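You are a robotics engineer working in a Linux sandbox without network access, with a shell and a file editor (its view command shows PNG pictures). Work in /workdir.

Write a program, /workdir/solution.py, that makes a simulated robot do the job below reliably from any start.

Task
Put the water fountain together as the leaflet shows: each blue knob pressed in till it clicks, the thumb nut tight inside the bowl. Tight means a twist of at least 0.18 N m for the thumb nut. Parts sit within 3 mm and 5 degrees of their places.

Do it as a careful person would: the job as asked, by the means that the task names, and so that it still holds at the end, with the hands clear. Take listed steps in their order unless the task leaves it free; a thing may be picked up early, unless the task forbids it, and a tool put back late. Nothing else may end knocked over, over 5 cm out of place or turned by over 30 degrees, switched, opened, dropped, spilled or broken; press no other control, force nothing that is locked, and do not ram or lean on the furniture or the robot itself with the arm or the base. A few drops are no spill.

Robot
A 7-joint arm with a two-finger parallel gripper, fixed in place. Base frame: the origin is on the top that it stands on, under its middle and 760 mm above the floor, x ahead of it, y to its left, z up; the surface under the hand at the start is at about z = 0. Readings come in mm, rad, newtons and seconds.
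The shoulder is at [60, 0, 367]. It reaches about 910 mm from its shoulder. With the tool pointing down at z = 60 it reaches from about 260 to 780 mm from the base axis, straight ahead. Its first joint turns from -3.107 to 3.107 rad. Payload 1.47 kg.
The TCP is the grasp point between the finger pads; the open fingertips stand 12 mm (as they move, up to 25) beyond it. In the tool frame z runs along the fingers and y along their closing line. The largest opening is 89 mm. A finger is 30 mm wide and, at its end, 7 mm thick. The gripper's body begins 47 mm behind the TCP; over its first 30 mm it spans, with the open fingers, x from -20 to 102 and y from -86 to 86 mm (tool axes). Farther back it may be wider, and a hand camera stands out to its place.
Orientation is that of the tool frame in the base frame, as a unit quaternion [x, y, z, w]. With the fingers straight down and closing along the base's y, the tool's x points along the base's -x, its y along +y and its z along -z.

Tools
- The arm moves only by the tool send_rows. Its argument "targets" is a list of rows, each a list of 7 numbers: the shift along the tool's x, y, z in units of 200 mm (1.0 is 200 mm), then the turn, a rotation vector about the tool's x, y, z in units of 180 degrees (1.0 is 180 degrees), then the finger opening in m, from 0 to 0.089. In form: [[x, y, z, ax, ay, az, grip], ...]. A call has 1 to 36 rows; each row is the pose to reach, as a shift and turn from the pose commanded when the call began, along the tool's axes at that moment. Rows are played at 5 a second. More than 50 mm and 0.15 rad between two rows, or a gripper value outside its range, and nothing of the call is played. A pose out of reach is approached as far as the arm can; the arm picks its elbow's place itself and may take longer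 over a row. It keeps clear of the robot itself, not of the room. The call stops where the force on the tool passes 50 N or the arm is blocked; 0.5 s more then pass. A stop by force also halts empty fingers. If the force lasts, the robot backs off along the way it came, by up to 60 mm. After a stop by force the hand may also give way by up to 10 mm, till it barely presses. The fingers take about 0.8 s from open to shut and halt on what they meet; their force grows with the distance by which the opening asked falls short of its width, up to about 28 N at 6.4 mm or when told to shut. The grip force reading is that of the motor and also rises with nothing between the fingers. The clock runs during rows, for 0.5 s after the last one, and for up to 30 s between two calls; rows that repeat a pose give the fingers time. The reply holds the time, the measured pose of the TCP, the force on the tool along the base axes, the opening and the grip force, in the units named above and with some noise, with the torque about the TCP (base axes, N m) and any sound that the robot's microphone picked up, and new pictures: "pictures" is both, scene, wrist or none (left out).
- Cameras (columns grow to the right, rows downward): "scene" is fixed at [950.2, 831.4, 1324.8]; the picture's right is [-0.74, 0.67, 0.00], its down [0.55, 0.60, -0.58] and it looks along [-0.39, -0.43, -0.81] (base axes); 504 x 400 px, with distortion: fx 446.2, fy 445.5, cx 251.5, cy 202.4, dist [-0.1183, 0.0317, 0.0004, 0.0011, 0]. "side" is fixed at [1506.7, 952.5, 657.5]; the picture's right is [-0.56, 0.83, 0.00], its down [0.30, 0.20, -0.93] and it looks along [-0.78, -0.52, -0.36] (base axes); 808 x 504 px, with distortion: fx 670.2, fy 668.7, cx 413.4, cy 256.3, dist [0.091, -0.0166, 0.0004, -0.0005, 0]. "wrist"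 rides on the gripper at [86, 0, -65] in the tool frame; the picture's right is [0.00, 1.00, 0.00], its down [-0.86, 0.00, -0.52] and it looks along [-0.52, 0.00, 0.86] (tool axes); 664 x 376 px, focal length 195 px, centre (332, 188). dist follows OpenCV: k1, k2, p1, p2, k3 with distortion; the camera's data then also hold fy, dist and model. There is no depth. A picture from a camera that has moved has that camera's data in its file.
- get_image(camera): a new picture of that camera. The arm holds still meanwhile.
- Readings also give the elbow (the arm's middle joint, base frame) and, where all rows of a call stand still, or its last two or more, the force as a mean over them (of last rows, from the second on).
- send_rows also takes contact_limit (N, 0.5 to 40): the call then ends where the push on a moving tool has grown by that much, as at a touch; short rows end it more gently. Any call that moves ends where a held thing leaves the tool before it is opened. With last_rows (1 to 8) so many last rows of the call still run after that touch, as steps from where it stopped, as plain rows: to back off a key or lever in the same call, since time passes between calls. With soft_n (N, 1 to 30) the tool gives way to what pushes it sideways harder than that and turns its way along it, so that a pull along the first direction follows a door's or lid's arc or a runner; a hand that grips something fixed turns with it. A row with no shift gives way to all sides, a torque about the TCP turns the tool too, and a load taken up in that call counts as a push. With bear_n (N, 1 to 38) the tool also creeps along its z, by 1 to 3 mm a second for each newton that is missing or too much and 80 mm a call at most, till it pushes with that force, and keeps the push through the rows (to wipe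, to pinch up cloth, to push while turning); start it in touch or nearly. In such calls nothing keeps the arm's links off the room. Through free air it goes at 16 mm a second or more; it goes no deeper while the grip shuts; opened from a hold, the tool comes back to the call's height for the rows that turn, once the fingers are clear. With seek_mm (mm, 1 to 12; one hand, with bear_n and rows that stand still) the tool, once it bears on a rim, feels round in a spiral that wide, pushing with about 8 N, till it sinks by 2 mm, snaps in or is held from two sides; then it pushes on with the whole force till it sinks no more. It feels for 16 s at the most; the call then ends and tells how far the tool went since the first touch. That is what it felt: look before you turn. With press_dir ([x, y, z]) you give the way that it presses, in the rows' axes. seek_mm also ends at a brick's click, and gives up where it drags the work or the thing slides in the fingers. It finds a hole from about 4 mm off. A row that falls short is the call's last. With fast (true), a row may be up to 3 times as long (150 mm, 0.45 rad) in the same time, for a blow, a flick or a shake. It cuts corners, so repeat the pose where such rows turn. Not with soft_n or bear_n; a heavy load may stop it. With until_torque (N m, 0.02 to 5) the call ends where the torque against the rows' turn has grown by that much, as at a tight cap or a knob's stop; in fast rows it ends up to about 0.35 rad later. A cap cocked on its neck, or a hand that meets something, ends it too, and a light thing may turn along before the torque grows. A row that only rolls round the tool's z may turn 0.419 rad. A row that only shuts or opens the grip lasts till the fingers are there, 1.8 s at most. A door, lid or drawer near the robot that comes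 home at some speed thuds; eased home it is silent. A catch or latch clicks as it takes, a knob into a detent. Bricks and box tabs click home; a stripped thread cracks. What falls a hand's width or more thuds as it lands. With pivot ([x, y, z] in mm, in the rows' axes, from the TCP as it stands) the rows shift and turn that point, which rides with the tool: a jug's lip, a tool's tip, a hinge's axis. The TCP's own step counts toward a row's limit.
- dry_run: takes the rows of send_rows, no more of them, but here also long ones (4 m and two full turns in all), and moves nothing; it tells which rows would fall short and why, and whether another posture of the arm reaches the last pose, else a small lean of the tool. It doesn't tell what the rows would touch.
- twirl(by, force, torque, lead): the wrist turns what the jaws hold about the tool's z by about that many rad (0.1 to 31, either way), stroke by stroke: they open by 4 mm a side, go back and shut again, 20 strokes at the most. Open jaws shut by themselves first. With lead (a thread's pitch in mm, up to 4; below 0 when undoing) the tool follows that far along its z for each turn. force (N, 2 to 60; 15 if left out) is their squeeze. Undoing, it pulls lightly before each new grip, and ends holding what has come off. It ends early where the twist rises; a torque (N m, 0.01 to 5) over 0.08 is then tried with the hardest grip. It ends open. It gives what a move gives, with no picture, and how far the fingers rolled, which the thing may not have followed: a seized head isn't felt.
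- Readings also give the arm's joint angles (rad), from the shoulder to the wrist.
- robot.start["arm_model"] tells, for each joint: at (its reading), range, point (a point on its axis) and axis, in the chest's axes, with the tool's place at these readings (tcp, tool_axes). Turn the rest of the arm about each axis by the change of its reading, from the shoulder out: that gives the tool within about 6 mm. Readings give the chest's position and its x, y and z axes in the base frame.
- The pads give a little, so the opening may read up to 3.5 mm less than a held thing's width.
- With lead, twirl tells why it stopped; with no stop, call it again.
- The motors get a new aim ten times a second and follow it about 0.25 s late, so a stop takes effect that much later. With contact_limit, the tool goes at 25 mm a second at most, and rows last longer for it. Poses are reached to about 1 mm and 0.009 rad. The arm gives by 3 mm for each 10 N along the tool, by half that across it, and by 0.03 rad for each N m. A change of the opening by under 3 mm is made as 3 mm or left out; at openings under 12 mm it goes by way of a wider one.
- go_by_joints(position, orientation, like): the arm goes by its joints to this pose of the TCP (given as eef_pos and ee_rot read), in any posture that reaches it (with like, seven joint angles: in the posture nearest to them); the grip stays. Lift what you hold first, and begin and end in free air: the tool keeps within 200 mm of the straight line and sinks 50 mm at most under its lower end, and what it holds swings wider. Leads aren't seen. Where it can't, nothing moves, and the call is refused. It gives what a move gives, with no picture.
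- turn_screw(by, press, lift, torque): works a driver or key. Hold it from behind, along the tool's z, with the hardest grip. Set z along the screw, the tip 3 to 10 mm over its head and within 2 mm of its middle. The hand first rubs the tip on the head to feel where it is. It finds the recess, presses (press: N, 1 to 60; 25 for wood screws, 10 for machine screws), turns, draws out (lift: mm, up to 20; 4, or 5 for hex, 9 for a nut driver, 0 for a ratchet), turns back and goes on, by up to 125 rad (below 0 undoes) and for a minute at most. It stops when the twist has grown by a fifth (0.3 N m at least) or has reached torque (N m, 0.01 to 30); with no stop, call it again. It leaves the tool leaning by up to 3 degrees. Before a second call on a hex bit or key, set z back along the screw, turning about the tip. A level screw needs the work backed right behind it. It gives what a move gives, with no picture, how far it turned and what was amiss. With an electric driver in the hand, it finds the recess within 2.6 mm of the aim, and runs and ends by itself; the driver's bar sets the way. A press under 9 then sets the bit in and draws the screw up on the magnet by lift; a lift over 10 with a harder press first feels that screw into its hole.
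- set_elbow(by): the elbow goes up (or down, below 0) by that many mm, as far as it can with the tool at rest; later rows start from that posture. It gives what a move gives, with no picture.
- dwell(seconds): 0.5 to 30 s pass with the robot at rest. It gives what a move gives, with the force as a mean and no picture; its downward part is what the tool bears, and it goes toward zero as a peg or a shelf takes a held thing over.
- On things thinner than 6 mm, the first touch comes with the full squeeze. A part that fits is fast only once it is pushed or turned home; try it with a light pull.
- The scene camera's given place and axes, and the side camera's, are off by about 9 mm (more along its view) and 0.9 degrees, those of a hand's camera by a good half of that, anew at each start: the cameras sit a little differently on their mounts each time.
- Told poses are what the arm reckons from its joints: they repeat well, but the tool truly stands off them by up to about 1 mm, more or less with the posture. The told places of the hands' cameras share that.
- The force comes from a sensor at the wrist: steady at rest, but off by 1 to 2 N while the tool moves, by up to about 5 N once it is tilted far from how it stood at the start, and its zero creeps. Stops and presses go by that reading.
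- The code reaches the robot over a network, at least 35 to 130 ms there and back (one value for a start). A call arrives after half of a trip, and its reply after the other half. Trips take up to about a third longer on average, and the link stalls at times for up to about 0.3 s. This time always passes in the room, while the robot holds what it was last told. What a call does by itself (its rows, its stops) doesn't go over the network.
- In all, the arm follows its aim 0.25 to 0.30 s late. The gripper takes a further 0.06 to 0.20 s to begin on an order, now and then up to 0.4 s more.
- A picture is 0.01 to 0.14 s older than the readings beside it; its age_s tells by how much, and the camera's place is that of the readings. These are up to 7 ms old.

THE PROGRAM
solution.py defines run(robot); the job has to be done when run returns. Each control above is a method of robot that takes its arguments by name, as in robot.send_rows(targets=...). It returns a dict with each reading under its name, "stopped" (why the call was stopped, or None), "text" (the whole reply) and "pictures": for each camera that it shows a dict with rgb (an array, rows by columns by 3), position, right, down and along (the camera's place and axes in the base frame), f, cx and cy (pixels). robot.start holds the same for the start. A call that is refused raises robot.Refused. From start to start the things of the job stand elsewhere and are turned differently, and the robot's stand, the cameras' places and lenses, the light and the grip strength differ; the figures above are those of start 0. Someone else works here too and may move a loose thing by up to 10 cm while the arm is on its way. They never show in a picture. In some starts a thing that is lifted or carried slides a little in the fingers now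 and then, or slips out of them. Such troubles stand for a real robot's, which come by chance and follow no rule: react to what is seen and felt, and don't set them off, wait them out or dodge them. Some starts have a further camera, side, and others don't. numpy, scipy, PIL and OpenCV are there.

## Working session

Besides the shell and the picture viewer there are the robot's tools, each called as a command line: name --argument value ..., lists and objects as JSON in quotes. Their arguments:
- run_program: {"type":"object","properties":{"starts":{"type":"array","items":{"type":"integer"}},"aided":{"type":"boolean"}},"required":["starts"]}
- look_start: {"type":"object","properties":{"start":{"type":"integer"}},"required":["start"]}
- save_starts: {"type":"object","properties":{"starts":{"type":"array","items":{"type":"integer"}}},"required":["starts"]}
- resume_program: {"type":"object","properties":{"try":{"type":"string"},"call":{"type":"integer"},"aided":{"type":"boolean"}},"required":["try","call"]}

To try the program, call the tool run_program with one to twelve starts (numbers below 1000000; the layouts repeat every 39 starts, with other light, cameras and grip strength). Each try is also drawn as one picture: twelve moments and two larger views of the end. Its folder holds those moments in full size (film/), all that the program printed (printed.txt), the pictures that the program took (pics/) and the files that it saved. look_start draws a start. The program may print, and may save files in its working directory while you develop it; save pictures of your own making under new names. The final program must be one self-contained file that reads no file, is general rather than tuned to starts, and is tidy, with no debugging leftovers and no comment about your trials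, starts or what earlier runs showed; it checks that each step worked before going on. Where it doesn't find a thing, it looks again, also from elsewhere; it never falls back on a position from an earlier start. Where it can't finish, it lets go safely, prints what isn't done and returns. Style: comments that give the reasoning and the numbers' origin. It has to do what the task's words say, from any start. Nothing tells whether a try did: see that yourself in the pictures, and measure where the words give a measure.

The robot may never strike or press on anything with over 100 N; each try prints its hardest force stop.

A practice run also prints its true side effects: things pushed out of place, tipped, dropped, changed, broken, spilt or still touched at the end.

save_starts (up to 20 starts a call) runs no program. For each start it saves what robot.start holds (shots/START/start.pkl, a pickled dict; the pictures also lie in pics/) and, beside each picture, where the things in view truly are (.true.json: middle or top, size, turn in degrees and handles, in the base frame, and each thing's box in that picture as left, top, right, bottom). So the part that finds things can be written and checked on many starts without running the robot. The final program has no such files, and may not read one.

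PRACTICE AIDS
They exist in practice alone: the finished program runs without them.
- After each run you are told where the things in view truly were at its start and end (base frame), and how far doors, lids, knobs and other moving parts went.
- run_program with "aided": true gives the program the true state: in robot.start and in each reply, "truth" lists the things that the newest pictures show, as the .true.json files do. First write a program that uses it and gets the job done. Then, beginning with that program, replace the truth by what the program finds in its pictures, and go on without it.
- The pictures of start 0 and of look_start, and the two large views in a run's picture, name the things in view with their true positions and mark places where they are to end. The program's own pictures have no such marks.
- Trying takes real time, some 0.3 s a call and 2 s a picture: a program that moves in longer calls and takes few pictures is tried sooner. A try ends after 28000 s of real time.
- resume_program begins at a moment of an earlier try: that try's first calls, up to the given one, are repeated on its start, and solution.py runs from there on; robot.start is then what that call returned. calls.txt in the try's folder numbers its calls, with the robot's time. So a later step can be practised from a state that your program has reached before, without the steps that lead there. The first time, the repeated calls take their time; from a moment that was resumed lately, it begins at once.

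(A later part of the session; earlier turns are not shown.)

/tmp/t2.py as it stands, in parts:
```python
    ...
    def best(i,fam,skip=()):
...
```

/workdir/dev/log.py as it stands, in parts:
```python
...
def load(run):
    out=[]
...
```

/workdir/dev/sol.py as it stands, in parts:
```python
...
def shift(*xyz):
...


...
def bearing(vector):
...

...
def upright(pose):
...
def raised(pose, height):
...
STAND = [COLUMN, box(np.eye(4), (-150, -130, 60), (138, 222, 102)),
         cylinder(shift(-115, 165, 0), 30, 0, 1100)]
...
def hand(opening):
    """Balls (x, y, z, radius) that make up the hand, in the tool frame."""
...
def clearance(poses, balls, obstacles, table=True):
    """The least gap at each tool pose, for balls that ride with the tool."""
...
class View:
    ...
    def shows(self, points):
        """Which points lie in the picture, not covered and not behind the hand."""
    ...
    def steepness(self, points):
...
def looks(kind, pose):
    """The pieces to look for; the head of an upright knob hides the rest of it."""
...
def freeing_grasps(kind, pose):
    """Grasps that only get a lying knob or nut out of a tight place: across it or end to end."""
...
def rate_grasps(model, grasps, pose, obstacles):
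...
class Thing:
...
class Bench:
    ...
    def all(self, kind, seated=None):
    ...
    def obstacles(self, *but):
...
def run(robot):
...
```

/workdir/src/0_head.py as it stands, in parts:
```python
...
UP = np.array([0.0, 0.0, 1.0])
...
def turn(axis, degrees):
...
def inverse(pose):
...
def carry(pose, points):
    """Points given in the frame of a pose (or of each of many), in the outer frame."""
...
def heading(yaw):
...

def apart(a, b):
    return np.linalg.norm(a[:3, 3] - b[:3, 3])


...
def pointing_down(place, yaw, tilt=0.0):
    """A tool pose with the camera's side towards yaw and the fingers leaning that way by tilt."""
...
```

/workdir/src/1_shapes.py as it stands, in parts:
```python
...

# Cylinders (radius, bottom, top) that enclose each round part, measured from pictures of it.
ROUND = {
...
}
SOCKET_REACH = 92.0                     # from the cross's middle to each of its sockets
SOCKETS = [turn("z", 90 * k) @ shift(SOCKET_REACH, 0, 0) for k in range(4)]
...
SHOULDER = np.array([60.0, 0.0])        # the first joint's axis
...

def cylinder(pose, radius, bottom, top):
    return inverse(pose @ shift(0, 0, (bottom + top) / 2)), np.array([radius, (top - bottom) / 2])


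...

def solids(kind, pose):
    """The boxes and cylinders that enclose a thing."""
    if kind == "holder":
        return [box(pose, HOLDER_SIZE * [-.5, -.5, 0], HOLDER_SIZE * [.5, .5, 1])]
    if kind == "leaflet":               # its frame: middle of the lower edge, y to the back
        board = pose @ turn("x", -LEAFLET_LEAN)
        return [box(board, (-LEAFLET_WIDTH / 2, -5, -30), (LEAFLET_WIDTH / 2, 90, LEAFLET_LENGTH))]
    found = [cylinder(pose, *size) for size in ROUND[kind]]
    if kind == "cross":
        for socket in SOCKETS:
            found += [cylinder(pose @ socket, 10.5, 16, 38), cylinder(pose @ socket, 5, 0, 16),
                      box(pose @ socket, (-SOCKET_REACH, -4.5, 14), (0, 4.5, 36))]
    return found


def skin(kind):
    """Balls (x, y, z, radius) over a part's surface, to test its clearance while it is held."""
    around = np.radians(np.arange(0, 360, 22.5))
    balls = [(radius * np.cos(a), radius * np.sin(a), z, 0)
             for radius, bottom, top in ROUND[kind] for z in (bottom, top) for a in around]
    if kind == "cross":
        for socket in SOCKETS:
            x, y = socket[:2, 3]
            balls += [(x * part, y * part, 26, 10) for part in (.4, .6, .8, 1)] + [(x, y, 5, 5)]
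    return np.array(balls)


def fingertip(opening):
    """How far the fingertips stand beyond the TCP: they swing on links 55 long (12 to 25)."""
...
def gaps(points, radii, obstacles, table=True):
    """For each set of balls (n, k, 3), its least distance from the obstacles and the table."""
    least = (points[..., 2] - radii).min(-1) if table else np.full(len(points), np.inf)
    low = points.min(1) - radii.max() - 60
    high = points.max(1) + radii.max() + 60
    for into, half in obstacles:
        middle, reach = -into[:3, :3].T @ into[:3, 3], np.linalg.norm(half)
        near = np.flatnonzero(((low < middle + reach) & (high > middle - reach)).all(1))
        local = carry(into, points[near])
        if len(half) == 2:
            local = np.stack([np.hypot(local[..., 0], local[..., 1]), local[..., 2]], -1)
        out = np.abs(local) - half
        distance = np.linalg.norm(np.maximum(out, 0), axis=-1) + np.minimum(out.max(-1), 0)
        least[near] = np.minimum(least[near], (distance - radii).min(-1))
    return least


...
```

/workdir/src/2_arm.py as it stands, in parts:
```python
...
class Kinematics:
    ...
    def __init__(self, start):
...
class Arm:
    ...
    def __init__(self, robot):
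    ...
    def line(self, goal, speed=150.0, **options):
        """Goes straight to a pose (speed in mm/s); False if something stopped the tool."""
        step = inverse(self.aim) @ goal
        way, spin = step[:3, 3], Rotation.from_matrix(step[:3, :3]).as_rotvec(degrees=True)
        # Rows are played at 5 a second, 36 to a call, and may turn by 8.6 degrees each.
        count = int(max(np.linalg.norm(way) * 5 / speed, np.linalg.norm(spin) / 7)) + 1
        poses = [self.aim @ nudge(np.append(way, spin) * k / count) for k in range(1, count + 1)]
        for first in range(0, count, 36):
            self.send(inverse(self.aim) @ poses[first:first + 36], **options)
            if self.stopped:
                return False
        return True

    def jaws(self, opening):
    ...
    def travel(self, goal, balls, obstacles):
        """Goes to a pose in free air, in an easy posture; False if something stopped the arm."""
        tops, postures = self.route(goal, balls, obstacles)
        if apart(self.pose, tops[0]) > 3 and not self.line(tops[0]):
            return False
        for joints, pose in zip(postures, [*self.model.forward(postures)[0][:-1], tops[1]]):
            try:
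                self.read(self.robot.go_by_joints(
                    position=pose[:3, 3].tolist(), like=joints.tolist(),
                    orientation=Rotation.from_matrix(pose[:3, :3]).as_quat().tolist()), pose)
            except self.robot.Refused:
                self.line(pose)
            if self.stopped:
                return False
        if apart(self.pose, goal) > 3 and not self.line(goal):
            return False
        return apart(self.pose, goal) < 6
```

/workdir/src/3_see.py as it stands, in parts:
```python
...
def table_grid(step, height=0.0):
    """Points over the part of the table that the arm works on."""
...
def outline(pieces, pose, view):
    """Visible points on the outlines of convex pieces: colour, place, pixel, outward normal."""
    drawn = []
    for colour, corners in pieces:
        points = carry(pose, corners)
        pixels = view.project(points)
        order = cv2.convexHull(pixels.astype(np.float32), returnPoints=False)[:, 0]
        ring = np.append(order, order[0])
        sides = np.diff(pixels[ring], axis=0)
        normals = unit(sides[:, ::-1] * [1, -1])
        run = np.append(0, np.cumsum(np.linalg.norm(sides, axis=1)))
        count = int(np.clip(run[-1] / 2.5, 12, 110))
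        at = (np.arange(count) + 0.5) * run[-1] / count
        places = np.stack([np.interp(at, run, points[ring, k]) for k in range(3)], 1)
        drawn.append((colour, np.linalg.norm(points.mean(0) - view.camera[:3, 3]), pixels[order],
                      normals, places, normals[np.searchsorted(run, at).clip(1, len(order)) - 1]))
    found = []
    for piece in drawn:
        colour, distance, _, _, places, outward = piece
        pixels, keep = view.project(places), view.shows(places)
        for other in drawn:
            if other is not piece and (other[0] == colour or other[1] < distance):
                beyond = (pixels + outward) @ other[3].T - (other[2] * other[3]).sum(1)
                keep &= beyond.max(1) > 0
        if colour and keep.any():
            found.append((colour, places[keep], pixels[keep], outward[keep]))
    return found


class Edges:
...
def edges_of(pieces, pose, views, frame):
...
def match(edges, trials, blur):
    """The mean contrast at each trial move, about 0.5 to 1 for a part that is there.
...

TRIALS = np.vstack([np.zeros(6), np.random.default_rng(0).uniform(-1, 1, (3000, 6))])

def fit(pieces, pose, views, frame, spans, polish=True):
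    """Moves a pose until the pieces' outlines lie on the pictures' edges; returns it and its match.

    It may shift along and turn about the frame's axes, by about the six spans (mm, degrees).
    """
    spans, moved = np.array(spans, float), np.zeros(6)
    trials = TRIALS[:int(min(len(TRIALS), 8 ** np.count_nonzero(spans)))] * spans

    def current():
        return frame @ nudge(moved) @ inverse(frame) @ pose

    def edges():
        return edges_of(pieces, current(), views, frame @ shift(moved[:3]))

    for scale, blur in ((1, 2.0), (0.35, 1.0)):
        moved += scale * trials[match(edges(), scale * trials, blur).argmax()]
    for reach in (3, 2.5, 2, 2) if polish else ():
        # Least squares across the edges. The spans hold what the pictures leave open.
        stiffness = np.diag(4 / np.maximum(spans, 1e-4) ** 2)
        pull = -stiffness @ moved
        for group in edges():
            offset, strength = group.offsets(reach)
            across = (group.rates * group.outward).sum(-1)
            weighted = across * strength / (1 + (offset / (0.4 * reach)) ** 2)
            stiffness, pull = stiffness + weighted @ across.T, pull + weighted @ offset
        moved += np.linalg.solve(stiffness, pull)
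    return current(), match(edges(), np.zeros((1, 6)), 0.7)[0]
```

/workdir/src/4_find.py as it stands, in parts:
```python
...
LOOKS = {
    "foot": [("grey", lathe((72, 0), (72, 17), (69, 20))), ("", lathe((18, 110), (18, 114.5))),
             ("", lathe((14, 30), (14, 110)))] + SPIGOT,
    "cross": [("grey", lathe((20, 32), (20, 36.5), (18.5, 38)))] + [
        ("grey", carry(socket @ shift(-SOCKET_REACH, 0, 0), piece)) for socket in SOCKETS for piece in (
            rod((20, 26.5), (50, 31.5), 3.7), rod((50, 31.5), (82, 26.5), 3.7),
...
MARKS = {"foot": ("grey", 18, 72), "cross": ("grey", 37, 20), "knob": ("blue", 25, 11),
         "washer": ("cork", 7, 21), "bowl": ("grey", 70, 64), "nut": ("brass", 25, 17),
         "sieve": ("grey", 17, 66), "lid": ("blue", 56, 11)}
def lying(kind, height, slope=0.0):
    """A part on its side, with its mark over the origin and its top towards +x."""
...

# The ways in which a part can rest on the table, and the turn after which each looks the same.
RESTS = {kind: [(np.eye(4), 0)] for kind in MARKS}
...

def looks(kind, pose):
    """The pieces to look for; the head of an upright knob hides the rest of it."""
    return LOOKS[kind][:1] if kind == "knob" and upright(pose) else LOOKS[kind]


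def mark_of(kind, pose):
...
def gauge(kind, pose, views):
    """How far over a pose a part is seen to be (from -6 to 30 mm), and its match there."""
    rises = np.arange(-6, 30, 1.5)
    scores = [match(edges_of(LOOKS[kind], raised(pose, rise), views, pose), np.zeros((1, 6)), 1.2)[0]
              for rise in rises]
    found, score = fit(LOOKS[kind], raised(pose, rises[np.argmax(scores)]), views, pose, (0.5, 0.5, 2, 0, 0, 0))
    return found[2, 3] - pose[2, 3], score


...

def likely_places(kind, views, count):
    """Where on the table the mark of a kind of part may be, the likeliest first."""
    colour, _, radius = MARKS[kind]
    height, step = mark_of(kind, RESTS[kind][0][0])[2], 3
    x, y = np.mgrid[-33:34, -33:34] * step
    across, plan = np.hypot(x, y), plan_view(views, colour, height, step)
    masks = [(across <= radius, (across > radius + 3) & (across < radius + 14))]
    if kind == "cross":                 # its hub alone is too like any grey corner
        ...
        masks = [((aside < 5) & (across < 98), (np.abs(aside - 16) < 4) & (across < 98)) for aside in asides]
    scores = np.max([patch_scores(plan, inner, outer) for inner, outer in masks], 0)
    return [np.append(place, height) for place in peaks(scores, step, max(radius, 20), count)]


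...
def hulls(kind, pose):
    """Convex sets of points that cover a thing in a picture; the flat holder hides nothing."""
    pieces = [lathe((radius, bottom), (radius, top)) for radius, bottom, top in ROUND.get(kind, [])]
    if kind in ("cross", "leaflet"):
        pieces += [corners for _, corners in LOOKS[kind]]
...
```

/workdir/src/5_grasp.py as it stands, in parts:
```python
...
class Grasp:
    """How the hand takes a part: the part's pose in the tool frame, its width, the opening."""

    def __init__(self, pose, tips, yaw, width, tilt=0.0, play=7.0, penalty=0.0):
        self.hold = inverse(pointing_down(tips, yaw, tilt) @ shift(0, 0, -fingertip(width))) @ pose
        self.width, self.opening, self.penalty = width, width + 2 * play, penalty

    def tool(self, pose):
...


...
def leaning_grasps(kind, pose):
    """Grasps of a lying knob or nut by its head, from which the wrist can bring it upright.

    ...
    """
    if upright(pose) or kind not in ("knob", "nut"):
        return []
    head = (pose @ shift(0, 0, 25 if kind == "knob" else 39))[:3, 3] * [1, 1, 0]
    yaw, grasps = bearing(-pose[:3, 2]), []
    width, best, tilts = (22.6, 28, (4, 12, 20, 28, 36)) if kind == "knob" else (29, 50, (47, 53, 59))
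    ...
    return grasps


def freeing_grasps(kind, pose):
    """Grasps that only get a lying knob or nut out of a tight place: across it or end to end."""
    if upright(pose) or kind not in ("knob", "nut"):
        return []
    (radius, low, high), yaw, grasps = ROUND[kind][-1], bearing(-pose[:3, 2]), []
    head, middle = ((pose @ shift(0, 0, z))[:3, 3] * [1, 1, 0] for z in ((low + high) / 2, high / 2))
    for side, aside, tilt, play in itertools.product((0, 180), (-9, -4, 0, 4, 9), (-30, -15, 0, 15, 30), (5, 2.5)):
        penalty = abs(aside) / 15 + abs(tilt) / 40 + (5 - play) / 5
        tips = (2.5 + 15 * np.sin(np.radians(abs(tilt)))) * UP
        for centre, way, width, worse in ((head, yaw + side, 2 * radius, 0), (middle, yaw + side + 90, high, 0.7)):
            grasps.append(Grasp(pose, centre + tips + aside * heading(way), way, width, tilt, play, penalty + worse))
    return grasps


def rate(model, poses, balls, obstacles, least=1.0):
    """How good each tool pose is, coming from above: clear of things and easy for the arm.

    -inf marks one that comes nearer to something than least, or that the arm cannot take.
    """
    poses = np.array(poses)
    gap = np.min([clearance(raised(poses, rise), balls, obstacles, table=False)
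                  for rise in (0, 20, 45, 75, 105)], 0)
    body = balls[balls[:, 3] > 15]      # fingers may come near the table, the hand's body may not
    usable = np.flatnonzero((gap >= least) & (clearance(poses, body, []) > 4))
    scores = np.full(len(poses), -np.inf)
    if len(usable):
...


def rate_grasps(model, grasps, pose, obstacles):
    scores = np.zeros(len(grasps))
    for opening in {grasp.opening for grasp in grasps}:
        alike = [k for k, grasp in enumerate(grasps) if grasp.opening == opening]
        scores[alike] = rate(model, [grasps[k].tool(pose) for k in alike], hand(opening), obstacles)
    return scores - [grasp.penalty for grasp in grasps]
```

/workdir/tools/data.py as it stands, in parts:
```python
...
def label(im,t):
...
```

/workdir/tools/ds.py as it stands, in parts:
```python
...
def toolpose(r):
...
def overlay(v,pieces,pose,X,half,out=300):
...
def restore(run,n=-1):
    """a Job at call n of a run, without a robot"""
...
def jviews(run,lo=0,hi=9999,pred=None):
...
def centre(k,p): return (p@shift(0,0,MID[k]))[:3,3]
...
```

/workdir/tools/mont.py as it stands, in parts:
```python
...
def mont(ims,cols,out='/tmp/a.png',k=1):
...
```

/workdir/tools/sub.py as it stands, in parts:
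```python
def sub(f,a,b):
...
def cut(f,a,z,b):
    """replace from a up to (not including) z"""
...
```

```bash
cd /workdir && cat > tools/kv.py <<'E'
"""kv.py RUN kind x y lo hi [half]: crops round a place in all views, with the state's pose after the view"""
import sys; sys.path.insert(0,'/workdir/tools')
from ds import *
def crops(run,kind,x,y,lo,hi,half=35,steep=.7,size=220,z=12):
    L=[e for e in load(run) if isinstance(e['reply'],dict)]; ims=[]; X=np.array([x,y,z],float)
    for v in jviews(run,lo,hi):
        if not v.shows(X[None])[0] or v.steepness(X[None])[0]<steep: continue
        nxt=[e for e in L if e['n']>v.n]; st=(nxt[0] if nxt else L[-1])['state']
        P=[p for k,p,s,h in st['things'] if k==kind and not s]
        p=min(P,key=lambda p:np.linalg.norm(centre(kind,p)-X)) if P else shift(0,0,-999)
        ims.append(label(overlay(v,looks(kind,p),p,X,half,size),f'{run[-3:]} {v.n} {v.stack[-2]}'))
    return ims
if __name__=='__main__':
    a=sys.argv; mont(crops(a[1],a[2],*map(int,a[3:]))[:24],6)
E
python - <<'E'
import sys; sys.path.insert(0,'/workdir/tools')
from kv import *
mont(crops('runs/018_start100','knob',290,299,140,200)[:6]+crops('runs/018_start103','knob',204,145,120,190,steep=.6)[:6]+crops('runs/018_start104','knob',289,647,0,190)[:6]+crops('runs/018_start104','knob',294,473,0,190)[:6],6)
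E
python tools/tr.py runs/018_start103 158 172 knob | cut -c1-220
```

```text
158 272s arrived.look.send  [368.8 -47.  160.4] F [-1.3 -3.4  6.6] w 22.8  knob[-1.3 -0.1  0.7] t90 knob[-1.3 -0.8  7. ] t3 knob[-1.7 -0.3  1. ] t3 *knob[-0.4  0.8  0.5] t3
159 275s click.press.send {'bear_n': 10} [369.  -47.1 160.1] F [-1.5 -3.5  9.1] w 22.8  
160 278s click.press.send {'bear_n': 14} [369.4 -47.4 159.4] F [-1.9 -3.  13.3] w 22.8  
161 280s click.press.send {'bear_n': 18} [369.8 -47.6 158.7] F [-2.2 -2.6 17.1] w 22.8  
162 283s click.press.send {'bear_n': 22} [369.8 -48.1 157.5] F [-2.2 -4.3 20.8] w 22.8 heard: snap 
163 286s release.jaws.send  [369.4 -47.5 159.2] F [-0.5  0.  -0.2] w 28.4  
164 287s release.line.send  [368.4 -46.3 180.8] F [-0.4 -0.3 -0.5] w 28.4  
165 287s seat.line.send  [367.6 -46.4 202.5] F [-0.4  0.  -0.6] w 28.4  
166 288s travel.line.send  [368.4 -46.2 232.3] F [-0.4 -0.2 -0.7] w 28.4  
167 290s look_from.go.travel  [360.7 -16.1 234. ] F [-0.5  0.  -0.5] w 28.4  
168 291s look_from.go.travel  [356.2  14.6 235. ] F [-0.6 -0.3 -0.7] w 28.4  
169 293s look_from.go.travel  [349.4  52.2 235.6] F [-0.6  0.  -0.6] w 28.4  
170 294s look_from.go.travel  [332.7  98.8 232.7] F [-0.8 -0.1 -0.4] w 28.4  
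171 295s travel.line.send  [332.7  98.6 224.9] F [-0.6 -0.1 -0.3] w 28.4  
172 296s look_from.look.send  [332.7  98.6 224.9] F [-0.6 -0.  -0.3] w 28.4  knob[-1.3 -0.1  0.7] t90 knob[-1.3  1.2 -0. ] t0 knob[-1.7  0.7 -0. ] t0 knob[-1.4  1.1 -0. ] t0
```

View /tmp/a.png

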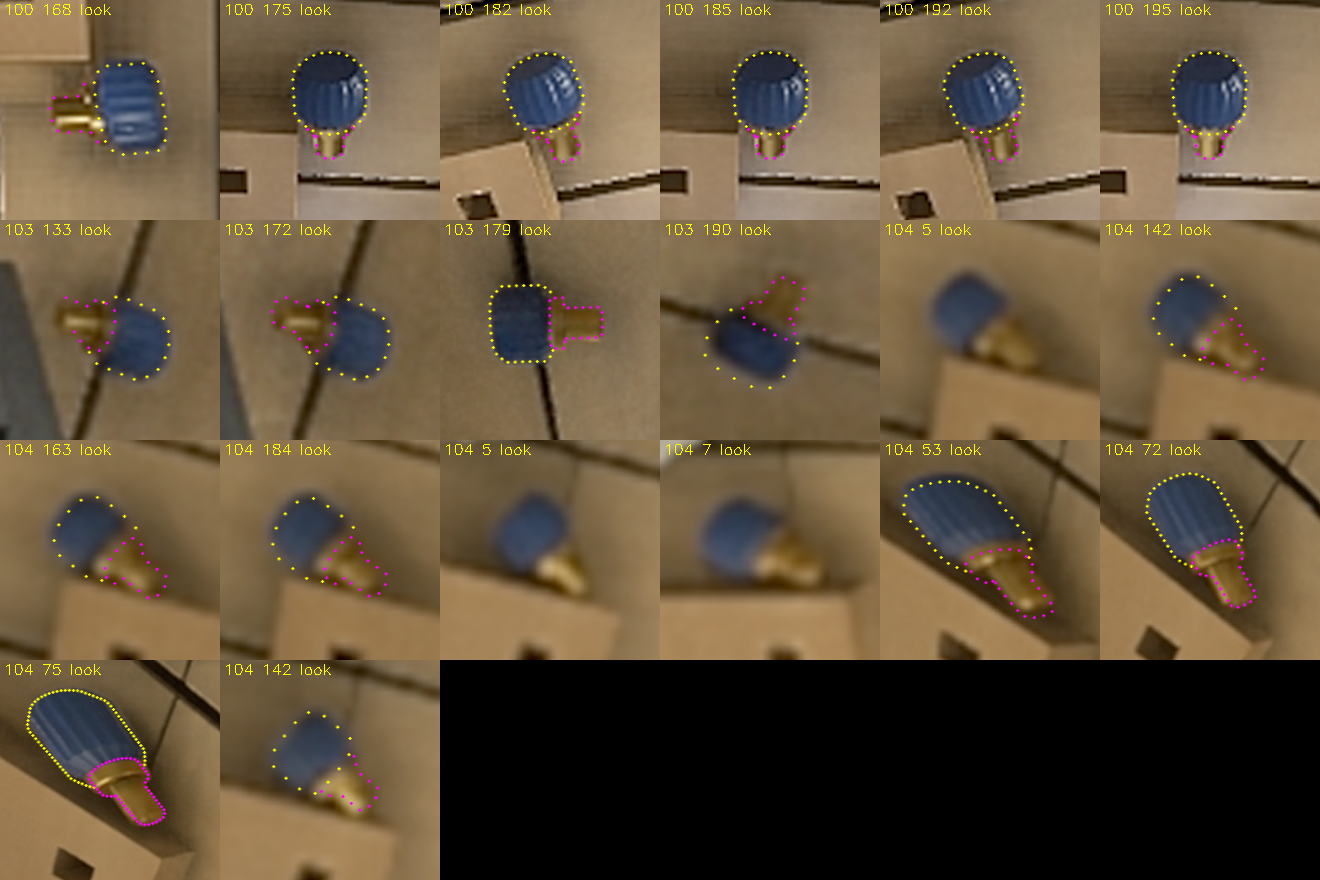

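```bash
cd /workdir && cat > /tmp/t15.py <<'E'
import sys; sys.path.insert(0,'/workdir/tools')
from ds import *
run='runs/018_start100'
for e in load(run):
    if 170<=e['n']<=200 and 'look' in e['stack'] or e['n'] in(176,183,186):
        T=toolpose(e['reply']); print(e['n'],e['stack'][-3:],T[:3,3].round(),round(bearing(T[:3,0])),round(np.degrees(np.arccos(-T[2,2]))),e['reply']['width'],[(k,centre(k,p).round(1),round(bearing(p[:3,0] if upright(p) else -p[:3,2]))) for k,p,s,h in e['state']['things'] if not s and k in('knob','holder')])
J=restore(run,176); B=J.bench; th=B.all('knob',False)[0]
for fam in (leaning_grasps,freeing_grasps):
    G=fam('knob',th.pose); s=rate_grasps(J.arm.model,G,th.pose,B.obstacles(th)); print(np.isfinite(s).sum(),len(s),s.max())
E
python /tmp/t15.py; python tools/tr.py runs/018_start103 173 186 knob | cut -c1-160
```

```text
175 ['take', 'look', 'send'] [312. 301. 136.] 4 15 32.3 [('holder', array([262.9, 413.1,  10. ]), 91), ('knob', array([288.6, 299. ,  11.3]), -176)]
176 ['take', 'line', 'send'] [312. 301. 136.] 5 15 32.3 [('holder', array([262.9, 413.1,  10. ]), 91), ('knob', array([288.6, 299.1,  11.3]), -175)]
178 ['take', 'look', 'send'] [312. 301.  66.] 5 15 32.3 [('holder', array([262.9, 413.1,  10. ]), 91), ('knob', array([288.6, 299.1,  11.3]), -175)]
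182 ['take', 'look', 'send'] [303. 290. 132.] -14 0 43.7 [('holder', array([262.9, 413.1,  10. ]), 91), ('knob', array([294.5, 292.6,  11.3]), -104)]
183 ['take', 'go', 'travel'] [312. 300. 135.] 4 15 43.7 [('holder', array([262.4, 412.7,  10. ]), 91), ('knob', array([288.6, 299. ,  11.3]), -176)]
185 ['take', 'look', 'send'] [312. 300. 135.] 4 15 32.3 [('holder', array([262.4, 412.7,  10. ]), 91), ('knob', array([288.6, 299. ,  11.3]), -176)]
186 ['take', 'line', 'send'] [312. 300. 135.] 5 15 32.3 [('holder', array([262.4, 412.7,  10. ]), 91), ('knob', array([288.6, 298.9,  11.3]), -175)]
188 ['take', 'look', 'send'] [312. 300.  66.] 5 15 32.3 [('holder', array([262.4, 412.7,  10. ]), 91), ('knob', array([288.6, 298.9,  11.3]), -175)]
192 ['take', 'look', 'send'] [303. 291. 132.] -13 0 43.7 [('holder', array([262.4, 412.7,  10. ]), 91), ('knob', array([294.9, 292.7,  11.3]), -103)]
195 ['take', 'look', 'send'] [312. 301. 136.] 4 15 32.3 [('holder', array([262.8, 413. ,  10. ]), 91), ('knob', array([288.8, 299.2,  11.3]), -176)]
198 ['take', 'look', 'send'] [312. 301.  65.] 4 15 32.3 [('holder', array([262.8, 413. ,  10. ]), 91), ('knob', array([288.5, 299.2,  11.3]), -175)]
0 10 -inf
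26 200 -2.1173742147232137
173 298s take.go.travel  [370.2 181.8 204.2] F [-0.8 -0.1 -0.4] w 28.4  
174 299s take.go.travel  [388.4 265.8 151. ] F [-0.5 -0.1 -0.3] w 28.4  
175 301s take.go.travel  [292.6 221.2 166.7] F [-0.5  0.  -0.4] w 28.4  
176 302s take.go.travel  [206.4 157.2 166.1] F [-0.6  0.  -0.7] w 28.4  
177 303s travel.line.send  [206.5 157.1 136.2] F [-0.5 -0.1 -0.6] w 28.4  
178 305s take.jaws.send  [206.6 157.1 136. ] F [-0.5  0.  -0.4] w 43.6  
179 305s take.look.send  [206.6 157.1 136. ] F [-0.5  0.  -0.4] w 43.6  knob[-1.3 -0.1  0.7] t90 knob[-1.3  1.2 -0. ] t0 knob[-1.7  0.7 -0. ] t0 knob[-1.4  1.1 
180 306s take.line.send  [204.4 159.9 135.8] F [-0.6 -0.3 -0.5] w 43.6  
181 310s take.line.send {'contact_limit': 6} [204.3 159.2  67.8] F [-0.5 -0.1 -0.5] w 43.6  
182 310s take.look.send  [204.2 159.1  67.9] F [-0.4 -0.2 -0.5] w 43.6  knob[ 0.5 -2.1  0.7] t90 knob[-1.3  1.2 -0. ] t0 knob[-1.7  0.7 -0. ] t0 knob[-1.4  1.1 
183 311s take.line.send  [204.9 158.7  67.8] F [-0.6 -0.1 -0.5] w 43.6  
184 312s take.line.send {'contact_limit': 6} [204.8 159.3  66.8] F [-0.5 -0.2 -0.3] w 43.6 out of reach, approached as far as the arm can: row 1 (row 1: the arm
185 314s take.jaws.send  [204.8 159.3  66.8] F [-0.6  0.  -0.4] w 0.0  
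186 315s recover.jaws.send  [204.8 159.3  66.8] F [-0.6  0.  -0.4] w 8.0  
```

```bash
cd /workdir && cat > /tmp/t15.py <<'E'
import sys; sys.path.insert(0,'/workdir/tools')
from ds import *
run='runs/018_start103'
for e in load(run):
    if e['n'] in(181,184):
        T=toolpose(e['reply']); print(e['reply']['text'][-700:],round(bearing(T[:3,0])),round(np.degrees(np.arccos(-T[2,2]))))
        for o in STAND: print(clearance([T,raised(T,-35)],hand(43.6),[o],table=False))
J=restore('runs/018_start104',160); B=J.bench
for th in B.all('knob',False):
  for skip in [()]+[(o,) for o in B.things if o is not th]:
    G=freeing_grasps('knob',th.pose); s=rate_grasps(J.arm.model,G,th.pose,B.obstacles(th,*skip))
    if np.isfinite(s.max()) or not skip: print(th.pose[:3,3].round(),[o.kind for o in skip],np.isfinite(s).sum(),s.max())
E
python /tmp/t15.py; python tools/tr.py runs/018_start107 330 400 nut | grep -E 'look|jaws' | cut -c1-200
```

```text
t: 309.7
eef_pos: [204.3, 159.2, 67.8]
ee_rot: [0.705, 0.659, -0.191, 0.178]
contact_force: [-0.5, -0.1, -0.5]
moment: [-0.04, -0.07, 0.04]
width: 43.6
finger_force: 0.1
joint angles: [0.984, 0.229, 0.023, 2.721, -0.386, 0.703, -0.134]
elbow: [124.1, 98.8, 640.0]
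joints allow a turn about the tool's z of: [0.0, -2.618]
chest position: [0.1, 0.2, 367.0]
chest axes: [[1.0, 0.0, 0.0], [0.0, 1.0, 0.0], [0.0, 0.0, 1.0]] 86 30
[97.69 97.69]
[8.29 3.91]
[227.44 227.44]
t: 312.2
eef_pos: [204.8, 159.3, 66.8]
ee_rot: [0.719, 0.644, -0.194, 0.174]
contact_force: [-0.5, -0.2, -0.3]
moment: [-0.01, -0.08, 0.05]
width: 43.6
finger_force: 0.1
joint angles: [0.976, 0.237, 0.021, 2.714, -0.363, 0.705, -0.126]
elbow: [126.1, 100.0, 640.0]
out of reach, approached as far as the arm can: row 1 (row 1: the arm would meet the robot's body; short by 16.0 mm and 0.0 rad)
joints allow a turn about the tool's z of: [3.142, -3.491]
chest position: [0.1, 0.2, 367.0]
chest axes: [[1.0, 0.0, 0.0], [0.0, 1.0, 0.0], [0.0, 0.0, 1.0]] 84 30
[98.52 98.52]
[10.51  5.34]
[229.05 229.05]
[281. 630.  11.] [] 0 -inf
[281. 630.  11.] ['holder'] 136 -0.6382395200389877
[284. 458.  11.] [] 0 -inf
[284. 458.  11.] ['holder'] 159 -0.496361843785267
334 591s take.jaws.send  [618.5  64.8 132.5] F [-0.  -0.4  0.1] w 38.3  
335 591s take.look.send  [618.5  64.8 132.5] F [-0.  -0.4  0. ] w 38.3  nut[-0.7  0.1  0.5] t93
338 597s take.look.send  [618.1  64.6  62.4] F [ 0.1 -0.5  0. ] w 38.3  nut[-0.4  0.4  0.5] t93
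341 601s take.jaws.send  [618.4  64.8  27.5] F [-0.1 -0.5  0.3] w 29.7  
344 606s lower.look.send  [617.4  58.2 132.8] F [-0.1 -0.4 -1. ] w 29.7  *nut[-0.8 -0.7 -0. ] t93
346 615s arrived.look.send  [617.6  57.9  31.1] F [-0.1 -0.4 -1. ] w 29.7  *nut[-1.  -0.4 -1.3] t88
347 616s release.jaws.send  [617.6  57.9  31.2] F [-0.1 -0.4 -0.2] w 38.3  
350 621s take.jaws.send  [617.   57.7 132.7] F [ 0.1 -0.5  0. ] w 38.3  
351 622s take.look.send  [617.   57.7 132.7] F [ 0.1 -0.5  0. ] w 38.3  nut[-0.7 -0.2  0.5] t93
354 627s take.look.send  [616.8  57.7  62.5] F [ 0.  -0.5  0.1] w 38.3  nut[-0.5 -0.1  0.5] t93
357 632s take.jaws.send  [617.   57.8  27.2] F [-0.  -0.7  0.4] w 29.7  
360 636s lower.look.send  [616.9  58.  132.5] F [ 0.  -0.6 -1. ] w 29.7  *nut[-0.3 -0.5  0.3] t93
363 646s arrived.look.send  [617.3  57.9  27.1] F [ 0.  -0.7  0.1] w 29.7  *nut[-0.7 -0.4  0.7] t93
364 647s release.jaws.send  [617.3  57.9  27.1] F [-0.  -0.7  0.2] w 38.3  
367 652s take.jaws.send  [617.2  57.5 132.6] F [ 0.  -0.6  0.2] w 38.3  
368 652s take.look.send  [617.2  57.5 132.6] F [ 0.  -0.6  0.2] w 38.3  nut[-0.7 -0.2  0.5] t93
371 658s take.look.send  [617.2  57.8  62.5] F [-0.1 -0.7  0.2] w 38.3  nut[-0.7 -0.4  0.5] t93
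374 662s take.jaws.send  [617.7  57.7  27.5] F [-0.1 -0.7  0.5] w 29.7  
377 666s lower.look.send  [617.4  57.6 132.4] F [-0.  -0.8 -0.9] w 29.7  *nut[-0.8 -0.1  0.4] t93
380 676s arrived.look.send  [617.   57.6  27.4] F [ 0.4 -0.4  0.1] w 29.7  *nut[-0.4 -0.1  0.4] t93
381 678s release.jaws.send  [617.   57.6  27.4] F [ 0.  -0.4  0.1] w 38.3  
384 682s take.jaws.send  [617.   57.4 132.5] F [-0.  -0.7 -0. ] w 38.9  
385 683s take.look.send  [617.   57.4 132.5] F [-0.1 -0.7  0. ] w 38.9  nut[-0.7 -0.2  0.5] t93
388 688s take.look.send  [617.2  57.5  62.5] F [ 0.  -0.6  0.2] w 38.3  nut[-0.6  0.2  0.5] t93
391 693s take.jaws.send  [617.   57.3  27.6] F [-0.2 -0.6  0.3] w 29.7  
394 697s lower.look.send  [617.2  57.2 132. ] F [ 0.2 -0.6 -0.9] w 29.7  *nut[-0.6  0.3 -0.2] t93
397 707s arrived.look.send  [617.2  57.8  27.6] F [-0.1 -0.6  0.2] w 29.7  *nut[-0.6 -0.3  0.2] t93
398 708s release.jaws.send  [617.2  57.8  27.6] F [ 0.1 -0.6  0.1] w 38.9  
```

```bash
cd /workdir
cat > /tmp/e.py <<'E'
import sys; sys.path.insert(0,'/workdir/tools')
from sub import *
F='src/0_head.py'
sub(F,'''def apart(a, b):''','''def lies(pose):
    return abs(pose[2, 2]) < 0.5


def alike(a, b, distance, degrees):
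    """Whether two poses differ by less than a distance and an angle."""
    return apart(a, b) < distance and (a[:3, :3].T @ b[:3, :3]).trace() > 1 + 2 * np.cos(np.radians(degrees))


def apart(a, b):''')
F='src/1_shapes.py'
cut(F,'# Cylinders (radius, bottom, top)','SOCKET_REACH','''# Rings (radius, bottom, top, inner radius) that enclose each round part, measured from pictures.
ROUND = {
    "foot": [(72, 0, 21, 0), (34, 21, 34, 0), (19, 34, 115, 0), (10, 115, 136, 0), (4.5, 136, 160, 0)],
    "cross": [(20, 16, 38, 0)],
    "knob": [(4.5, 0, 12, 0), (7.5, 12, 16, 0), (11.3, 16, 34, 0)],
    "washer": [(21, 0, 8, 0)],
    "bowl": [(44, 0, 4.5, 0), (56, 4.5, 20, 42), (62, 20, 42, 52), (64, 42, 75, 59)],
    "nut": [(17, 0, 4, 0), (9.5, 4, 29, 0), (14.5, 29, 49, 0)],
    "sieve": [(58, 0, 3, 0), (66, 3, 18, 52), (8, 3, 32, 0)],
    "lid": [(66, 0, 14, 0), (56, 14, 28, 0), (38, 28, 42, 0), (11.5, 42, 65, 0)],
}
''')
cut(F,'def cylinder(','def solids(','''# A solid is the pose into its frame, its half sizes and, for a ring, its wall's mean radius.
def ring(pose, radius, bottom, top, inner=0):
    mean = (radius + inner) / 2 if inner else 0
    return inverse(pose @ shift(0, 0, (bottom + top) / 2)), np.array([radius - mean, (top - bottom) / 2]), mean


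def box(pose, low, high):
    low, high = np.array(low, float), np.array(high, float)
    return inverse(pose @ shift((low + high) / 2)), (high - low) / 2, 0


# The robot's own column, the plate under it with the 12 mm that it keeps off that, and its pole.
COLUMN = ring(shift(SHOULDER, 0), 80, 0, 430)
STAND = [COLUMN, box(np.eye(4), (-162, -142, 48), (150, 234, 114)), ring(shift(-115, 165, 0), 30, 0, 1100)]


''')
sub(F,'The boxes and cylinders that','The boxes and rings that')
sub(F,'found = [cylinder(pose, *size)','found = [ring(pose, *size)')
sub(F,'[cylinder(pose @ socket, 10.5, 16, 38), cylinder(pose @ socket, 5, 0, 16),','[ring(pose @ socket, 10.5, 16, 38), ring(pose @ socket, 5, 0, 16),')
sub(F,'for radius, bottom, top in ROUND[kind]','for radius, bottom, top, _ in ROUND[kind]')
sub(F,'for into, half in obstacles:','for into, half, mean in obstacles:')
sub(F,'np.linalg.norm(half)\n','np.linalg.norm(half) + mean\n')
sub(F,'np.stack([np.hypot(local[..., 0], local[..., 1]), local','np.stack([np.hypot(local[..., 0], local[..., 1]) - mean, local')
F='src/2_arm.py'
sub(F,'False if something stopped the tool."""','False if the tool is stopped or falls short."""')
sub(F,'''            if self.stopped:
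                return False
        return True
''','''            if self.stopped:
                return False
        return apart(self.pose, goal) < 4
''')
sub(F,'''        if apart(self.pose, goal) > 3 and not self.line(goal):
            return False
        return apart(self.pose, goal) < 6
''','''        return apart(self.pose, goal) < 3 or self.line(goal)
''')
F='src/3_see.py'
sub(F,'''        ring = np.append(order, order[0])
        sides = np.diff(pixels[ring], axis=0)''','''        loop = np.append(order, order[0])
        sides = np.diff(pixels[loop], axis=0)''')
sub(F,'points[ring, k]','points[loop, k]')
sub(F,'''TRIALS = np.vstack(''','''def likeness(pieces, pose, views, blur=0.7):
    return match(edges_of(pieces, pose, views, pose), np.zeros((1, 6)), blur)[0]


TRIALS = np.vstack(''')
sub(F,'return current(), match(edges(), np.zeros((1, 6)), 0.7)[0]','return current(), likeness(pieces, current(), views)')

F='src/4_find.py'
cut(F,'# The ways in which a part can rest','def looks(','''def on_its_head(kind):
    return shift(0, 0, ROUND[kind][-1][2]) @ turn("x", 180)


# The ways in which a part can rest on a level, and the turn after which each looks the same.
RESTS = {kind: [(np.eye(4), 0)] for kind in MARKS}
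RESTS["cross"] = [(np.eye(4), 90)]
RESTS["knob"] = [(lying("knob", 11.3), 360), (on_its_head("knob"), 0)]
RESTS["nut"] = [(lying("nut", 15.5, 3), 360), (np.eye(4), 0), (on_its_head("nut"), 0)]
IN_HOLDER = (shift(0, 0, 8), 0)         # a knob with its stem in one of the holes


''')
sub(F,'''    scores = [match(edges_of(LOOKS[kind], raised(pose, rise), views, pose), np.zeros((1, 6)), 1.2)[0]
              for rise in rises]
''','''    scores = [likeness(LOOKS[kind], raised(pose, rise), views, 1.2) for rise in rises]
''')
sub(F,'''def likely_places(kind, views, count):
    """Where on the table the mark of a kind of part may be, the likeliest first."""
    colour, _, radius = MARKS[kind]
    height, step = mark_of(kind, RESTS[kind][0][0])[2], 3
''','''def likely_places(kind, views, count, floor=0.0, middle=(0, 0), reach=np.inf):
    """Where on a level, within reach of a middle, a part's mark may be; the likeliest first."""
    colour, _, radius = MARKS[kind]
    height, step = floor + mark_of(kind, RESTS[kind][0][0])[2], 3
''')
sub(F,'''for inner, outer in masks], 0)
''','''for inner, outer in masks], 0)
    scores[np.linalg.norm(table_grid(step)[..., :2] - middle, axis=2) > reach] = 0
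''')
sub(F,'for radius, bottom, top in ROUND.get','for radius, bottom, top, _ in ROUND.get')

F='src/5_grasp.py'
sub(F,'''    def __init__(self, pose, tips, yaw, width, tilt=0.0, play=7.0, penalty=0.0):
        self.hold = inverse(pointing_down(tips, yaw, tilt) @ shift(0, 0, -fingertip(width))) @ pose
        self.width, self.opening, self.penalty = width, width + 2 * play, penalty
''','''    def __init__(self, pose, tips, yaw, width, tilt=0.0, play=7.0, penalty=0.0, narrowest=None):
        self.hold = inverse(pointing_down(tips, yaw, tilt) @ shift(0, 0, -fingertip(narrowest or width))) @ pose
        self.opening, self.penalty = round(width + 2 * play), penalty
        self.widths = ((narrowest or width) - 3, width + 3)     # the pads give by up to 3 mm
''')
sub(F,"the part's pose in the tool frame, its width, the opening.","the part's pose in the tool frame, the opening and the widths to expect.")
sub(F,'''    if upright(pose) or kind not in ("knob", "nut"):
        return []
    head = (pose''','''    if not lies(pose):
        return []
    head = (pose''')
cut(F,'def freeing_grasps','def rate(','''def freeing_grasps(kind, pose):
    """Grasps that only serve to lay a knob or nut somewhere else, from a tight place or its head.

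    Across a lying part or end to end is best. At a slant, the part turns as the fingers close.
    """
    if upright(pose):
        return []
    (radius, low, high, _), grasps = ROUND[kind][-1], []
    head, points = (pose @ shift(0, 0, (low + high) / 2))[:3, 3], carry(pose, skin(kind)[:, :3])
    floor, first = points[:, 2].min(), bearing(pose[:3, 2] if lies(pose) else pose[:3, 0])
    # From its head it has to be turned by 90 degrees, and the camera lets the hand lean back by 30.
    tilts, asides = ((-25, 0, 25), range(-12, 13, 4)) if lies(pose) else ((-30, 60), [0])
    for yaw in range(0, 360, 15):
        way, closing = heading(first + yaw), heading(first + yaw + 90)
        across = (points - head) @ closing if lies(pose) else np.array([-radius, radius])
        middle = head * [1, 1, 0] + (across.min() + across.max()) / 2 * closing
        skew = abs((yaw + 45) % 90 - 45) / 20 + 0.5 * abs(np.sin(np.radians(yaw))) if lies(pose) else 0
        for aside, tilt, play in itertools.product(asides, tilts, (5, 2.5)):
            tips = middle + aside * way + (floor + 2.5 + 15 * np.sin(np.radians(abs(tilt)))) * UP
            penalty = skew + abs(aside) / 12 + abs(tilt) / 40 + (5 - play) / 5
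            grasps.append(Grasp(pose, tips, first + yaw, np.ptp(across), tilt, play, penalty, 2 * radius))
    return grasps


''')
sub(F,'''    head = (pose @ shift(0, 0, 25 if kind == "knob" else 39))[:3, 3] * [1, 1, 0]
''','''    head = (pose @ shift(0, 0, 25 if kind == "knob" else 39))[:3, 3] - ROUND[kind][-1][0] * UP
''')
cut(F,'def rate_grasps(',None,'''def rate_grasps(model, grasps, pose, obstacles):
    scores = np.zeros(len(grasps))
    for opening in {grasp.opening for grasp in grasps}:
        same = [k for k, grasp in enumerate(grasps) if grasp.opening == opening]
        scores[same] = rate(model, [grasps[k].tool(pose) for k in same], hand(opening), obstacles)
    return scores - [grasp.penalty for grasp in grasps]
''')
E
python /tmp/e.py && python tools/build.py && cat > /tmp/t16.py <<'E'
import sys; sys.path.insert(0,'/workdir/tools')
from ds import *
for run,n in (('runs/018_start104',160),('runs/018_start103',178),('runs/018_start100',176)):
  J=restore(run,n); B=J.bench
  for th in B.all('knob',False):
    t=time.time(); G=freeing_grasps('knob',th.pose); s=rate_grasps(J.arm.model,G,th.pose,B.obstacles(th)); g=G[s.argmax()]; T=g.tool(th.pose)
    print(th.pose[:3,3].round(),np.isfinite(s).sum(),len(s),s.max().round(2),g.penalty,g.widths,g.opening,round(bearing(T[:3,0])),round(bearing(-th.pose[:3,2])),round(np.degrees(np.arccos(-T[2,2]))),round(time.time()-t,1))
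M=J.arm.model
for kind in('nut','knob'):
  print(kind)
  for r in range(260,720,60):
    row=''
    for yaw in range(-180,180,20):
        p=shift(60+r,0,0)@turn('z',yaw)@RESTS[kind][0][0]; s=rate_grasps(M,leaning_grasps(kind,p),p,STAND).max()
        row+=f'{s:6.1f}'
    print(r,row)
for kind in('nut','knob'):
    p=shift(500,0,0)@on_its_head(kind); G=freeing_grasps(kind,p); s=rate_grasps(M,G,p,STAND); print(kind,np.isfinite(s[::4]).sum(),np.isfinite(s[2::4]).sum())
    for g in G[0],G[2]:
        rest=min((RESTS[kind][0][0]@turn('z',roll) for roll in range(0,360,15)),key=lambda r:(r@inverse(g.hold))[2,2]); T=rest@inverse(g.hold); b=hand(g.opening)
        print('  ',[(round(np.degrees(np.arcsin(X[2,0]))),clearance([X],b[b[:,3]>15],[]).round(1),clearance([X],b[b[:,3]<15],[]).round(1)) for X in (g.tool(p),T)])
E
python /tmp/t16.py
```

```text
[281. 630.  11.] 86 1008 -3.35 1.7500000000000002 (19.6, np.float64(33.68320137979417)) 41 36 -114 0 1.0
[284. 458.  11.] 44 1008 -3.19 2.2663460352255527 (19.6, np.float64(40.34486372867088)) 47 0 -120 0 1.6
[222. 143.  11.] 66 1008 -2.93 1.8377428558845939 (19.6, np.float64(29.48866648597832)) 36 -22 -7 25 2.9
[272. 298.  11.] 258 1008 -2.28 1.0 (19.6, np.float64(25.60000000000003)) 33 5 -175 0 2.6
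nut
260   -inf  -inf  -inf  -6.9  -5.9  -6.0  -3.2  -inf  -inf  -inf  -inf  -inf  -3.2  -inf  -5.9  -6.9  -inf  -inf
320   -inf  -inf  -inf  -6.4  -3.3  -2.5  -2.3  -2.7  -inf  -inf  -inf  -2.7  -2.3  -2.5  -3.3  -6.3  -inf  -inf
380   -inf  -inf  -3.3  -3.4  -2.1  -1.6  -1.6  -2.1  -3.3  -inf  -3.3  -2.1  -1.6  -1.6  -2.1  -3.4  -3.3  -inf
440   -3.9  -3.5  -3.1  -2.1  -1.3  -1.0  -1.1  -1.5  -2.8  -inf  -2.8  -1.6  -1.1  -1.0  -1.3  -2.1  -3.1  -3.5
500   -3.3  -2.3  -2.3  -1.3  -0.9  -0.8  -0.8  -1.6  -inf  -inf  -inf  -1.6  -0.8  -0.8  -0.9  -1.3  -2.3  -2.3
560   -3.0  -2.5  -1.4  -1.0  -0.8  -0.8  -1.7  -inf  -inf  -inf  -inf  -inf  -1.7  -0.8  -0.8  -1.0  -1.4  -2.5
620   -2.7  -2.0  -1.2  -0.9  -0.8  -1.5  -inf  -inf  -inf  -inf  -inf  -inf  -inf  -1.5  -0.8  -0.9  -1.2  -2.0
680   -2.4  -1.5  -1.1  -0.8  -1.1  -inf  -inf  -inf  -inf  -inf  -inf  -inf  -inf  -inf  -1.2  -0.8  -1.1  -1.5
knob
260   -3.2  -3.2  -3.0  -2.7  -2.1  -2.3  -2.1  -1.8  -1.7  -4.0  -1.7  -1.8  -2.1  -2.3  -2.1  -2.7  -3.0  -3.2
320   -2.0  -1.9  -1.9  -1.8  -1.5  -1.3  -1.5  -1.7  -1.8  -inf  -1.8  -1.7  -1.5  -1.3  -1.5  -1.8  -1.9  -1.9
380   -1.6  -1.6  -1.6  -1.3  -1.0  -0.9  -1.0  -1.3  -1.6  -inf  -1.6  -1.3  -1.0  -0.9  -1.0  -1.3  -1.6  -1.6
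440   -1.4  -1.4  -1.3  -0.9  -0.8  -0.7  -0.7  -1.1  -1.5  -inf  -1.5  -1.1  -0.7  -0.7  -0.8  -0.9  -1.3  -1.4
500   -1.1  -1.1  -1.1  -0.8  -0.7  -0.6  -0.7  -1.0  -1.6  -inf  -1.6  -1.0  -0.7  -0.6  -0.7  -0.8  -1.1  -1.1
560   -0.9  -0.8  -0.9  -0.7  -0.6  -0.6  -0.6  -0.8  -1.7  -inf  -1.7  -0.8  -0.6  -0.6  -0.6  -0.7  -0.9  -0.8
620   -0.8  -0.8  -0.7  -0.6  -0.5  -0.6  -0.8  -1.0  -1.8  -inf  -1.8  -1.0  -0.8  -0.6  -0.5  -0.6  -0.7  -0.8
680   -0.6  -0.6  -0.5  -0.5  -0.5  -1.2  -1.5  -1.8  -2.6  -inf  -2.6  -1.8  -1.5  -1.2  -0.5  -0.5  -0.5  -0.6
nut 23 22
   [(-30, array([26.5]), array([3.1])), (57, array([12.8]), array([2.6]))]
   [(60, array([7.4]), array([2.9])), (-27, array([38.2]), array([8.9]))]
knob 23 20
   [(-30, array([26.7]), array([2.9])), (60, array([3.3]), array([-1.5]))]
   [(60, array([7.5]), array([2.7])), (-30, array([28.]), array([4.2]))]
```

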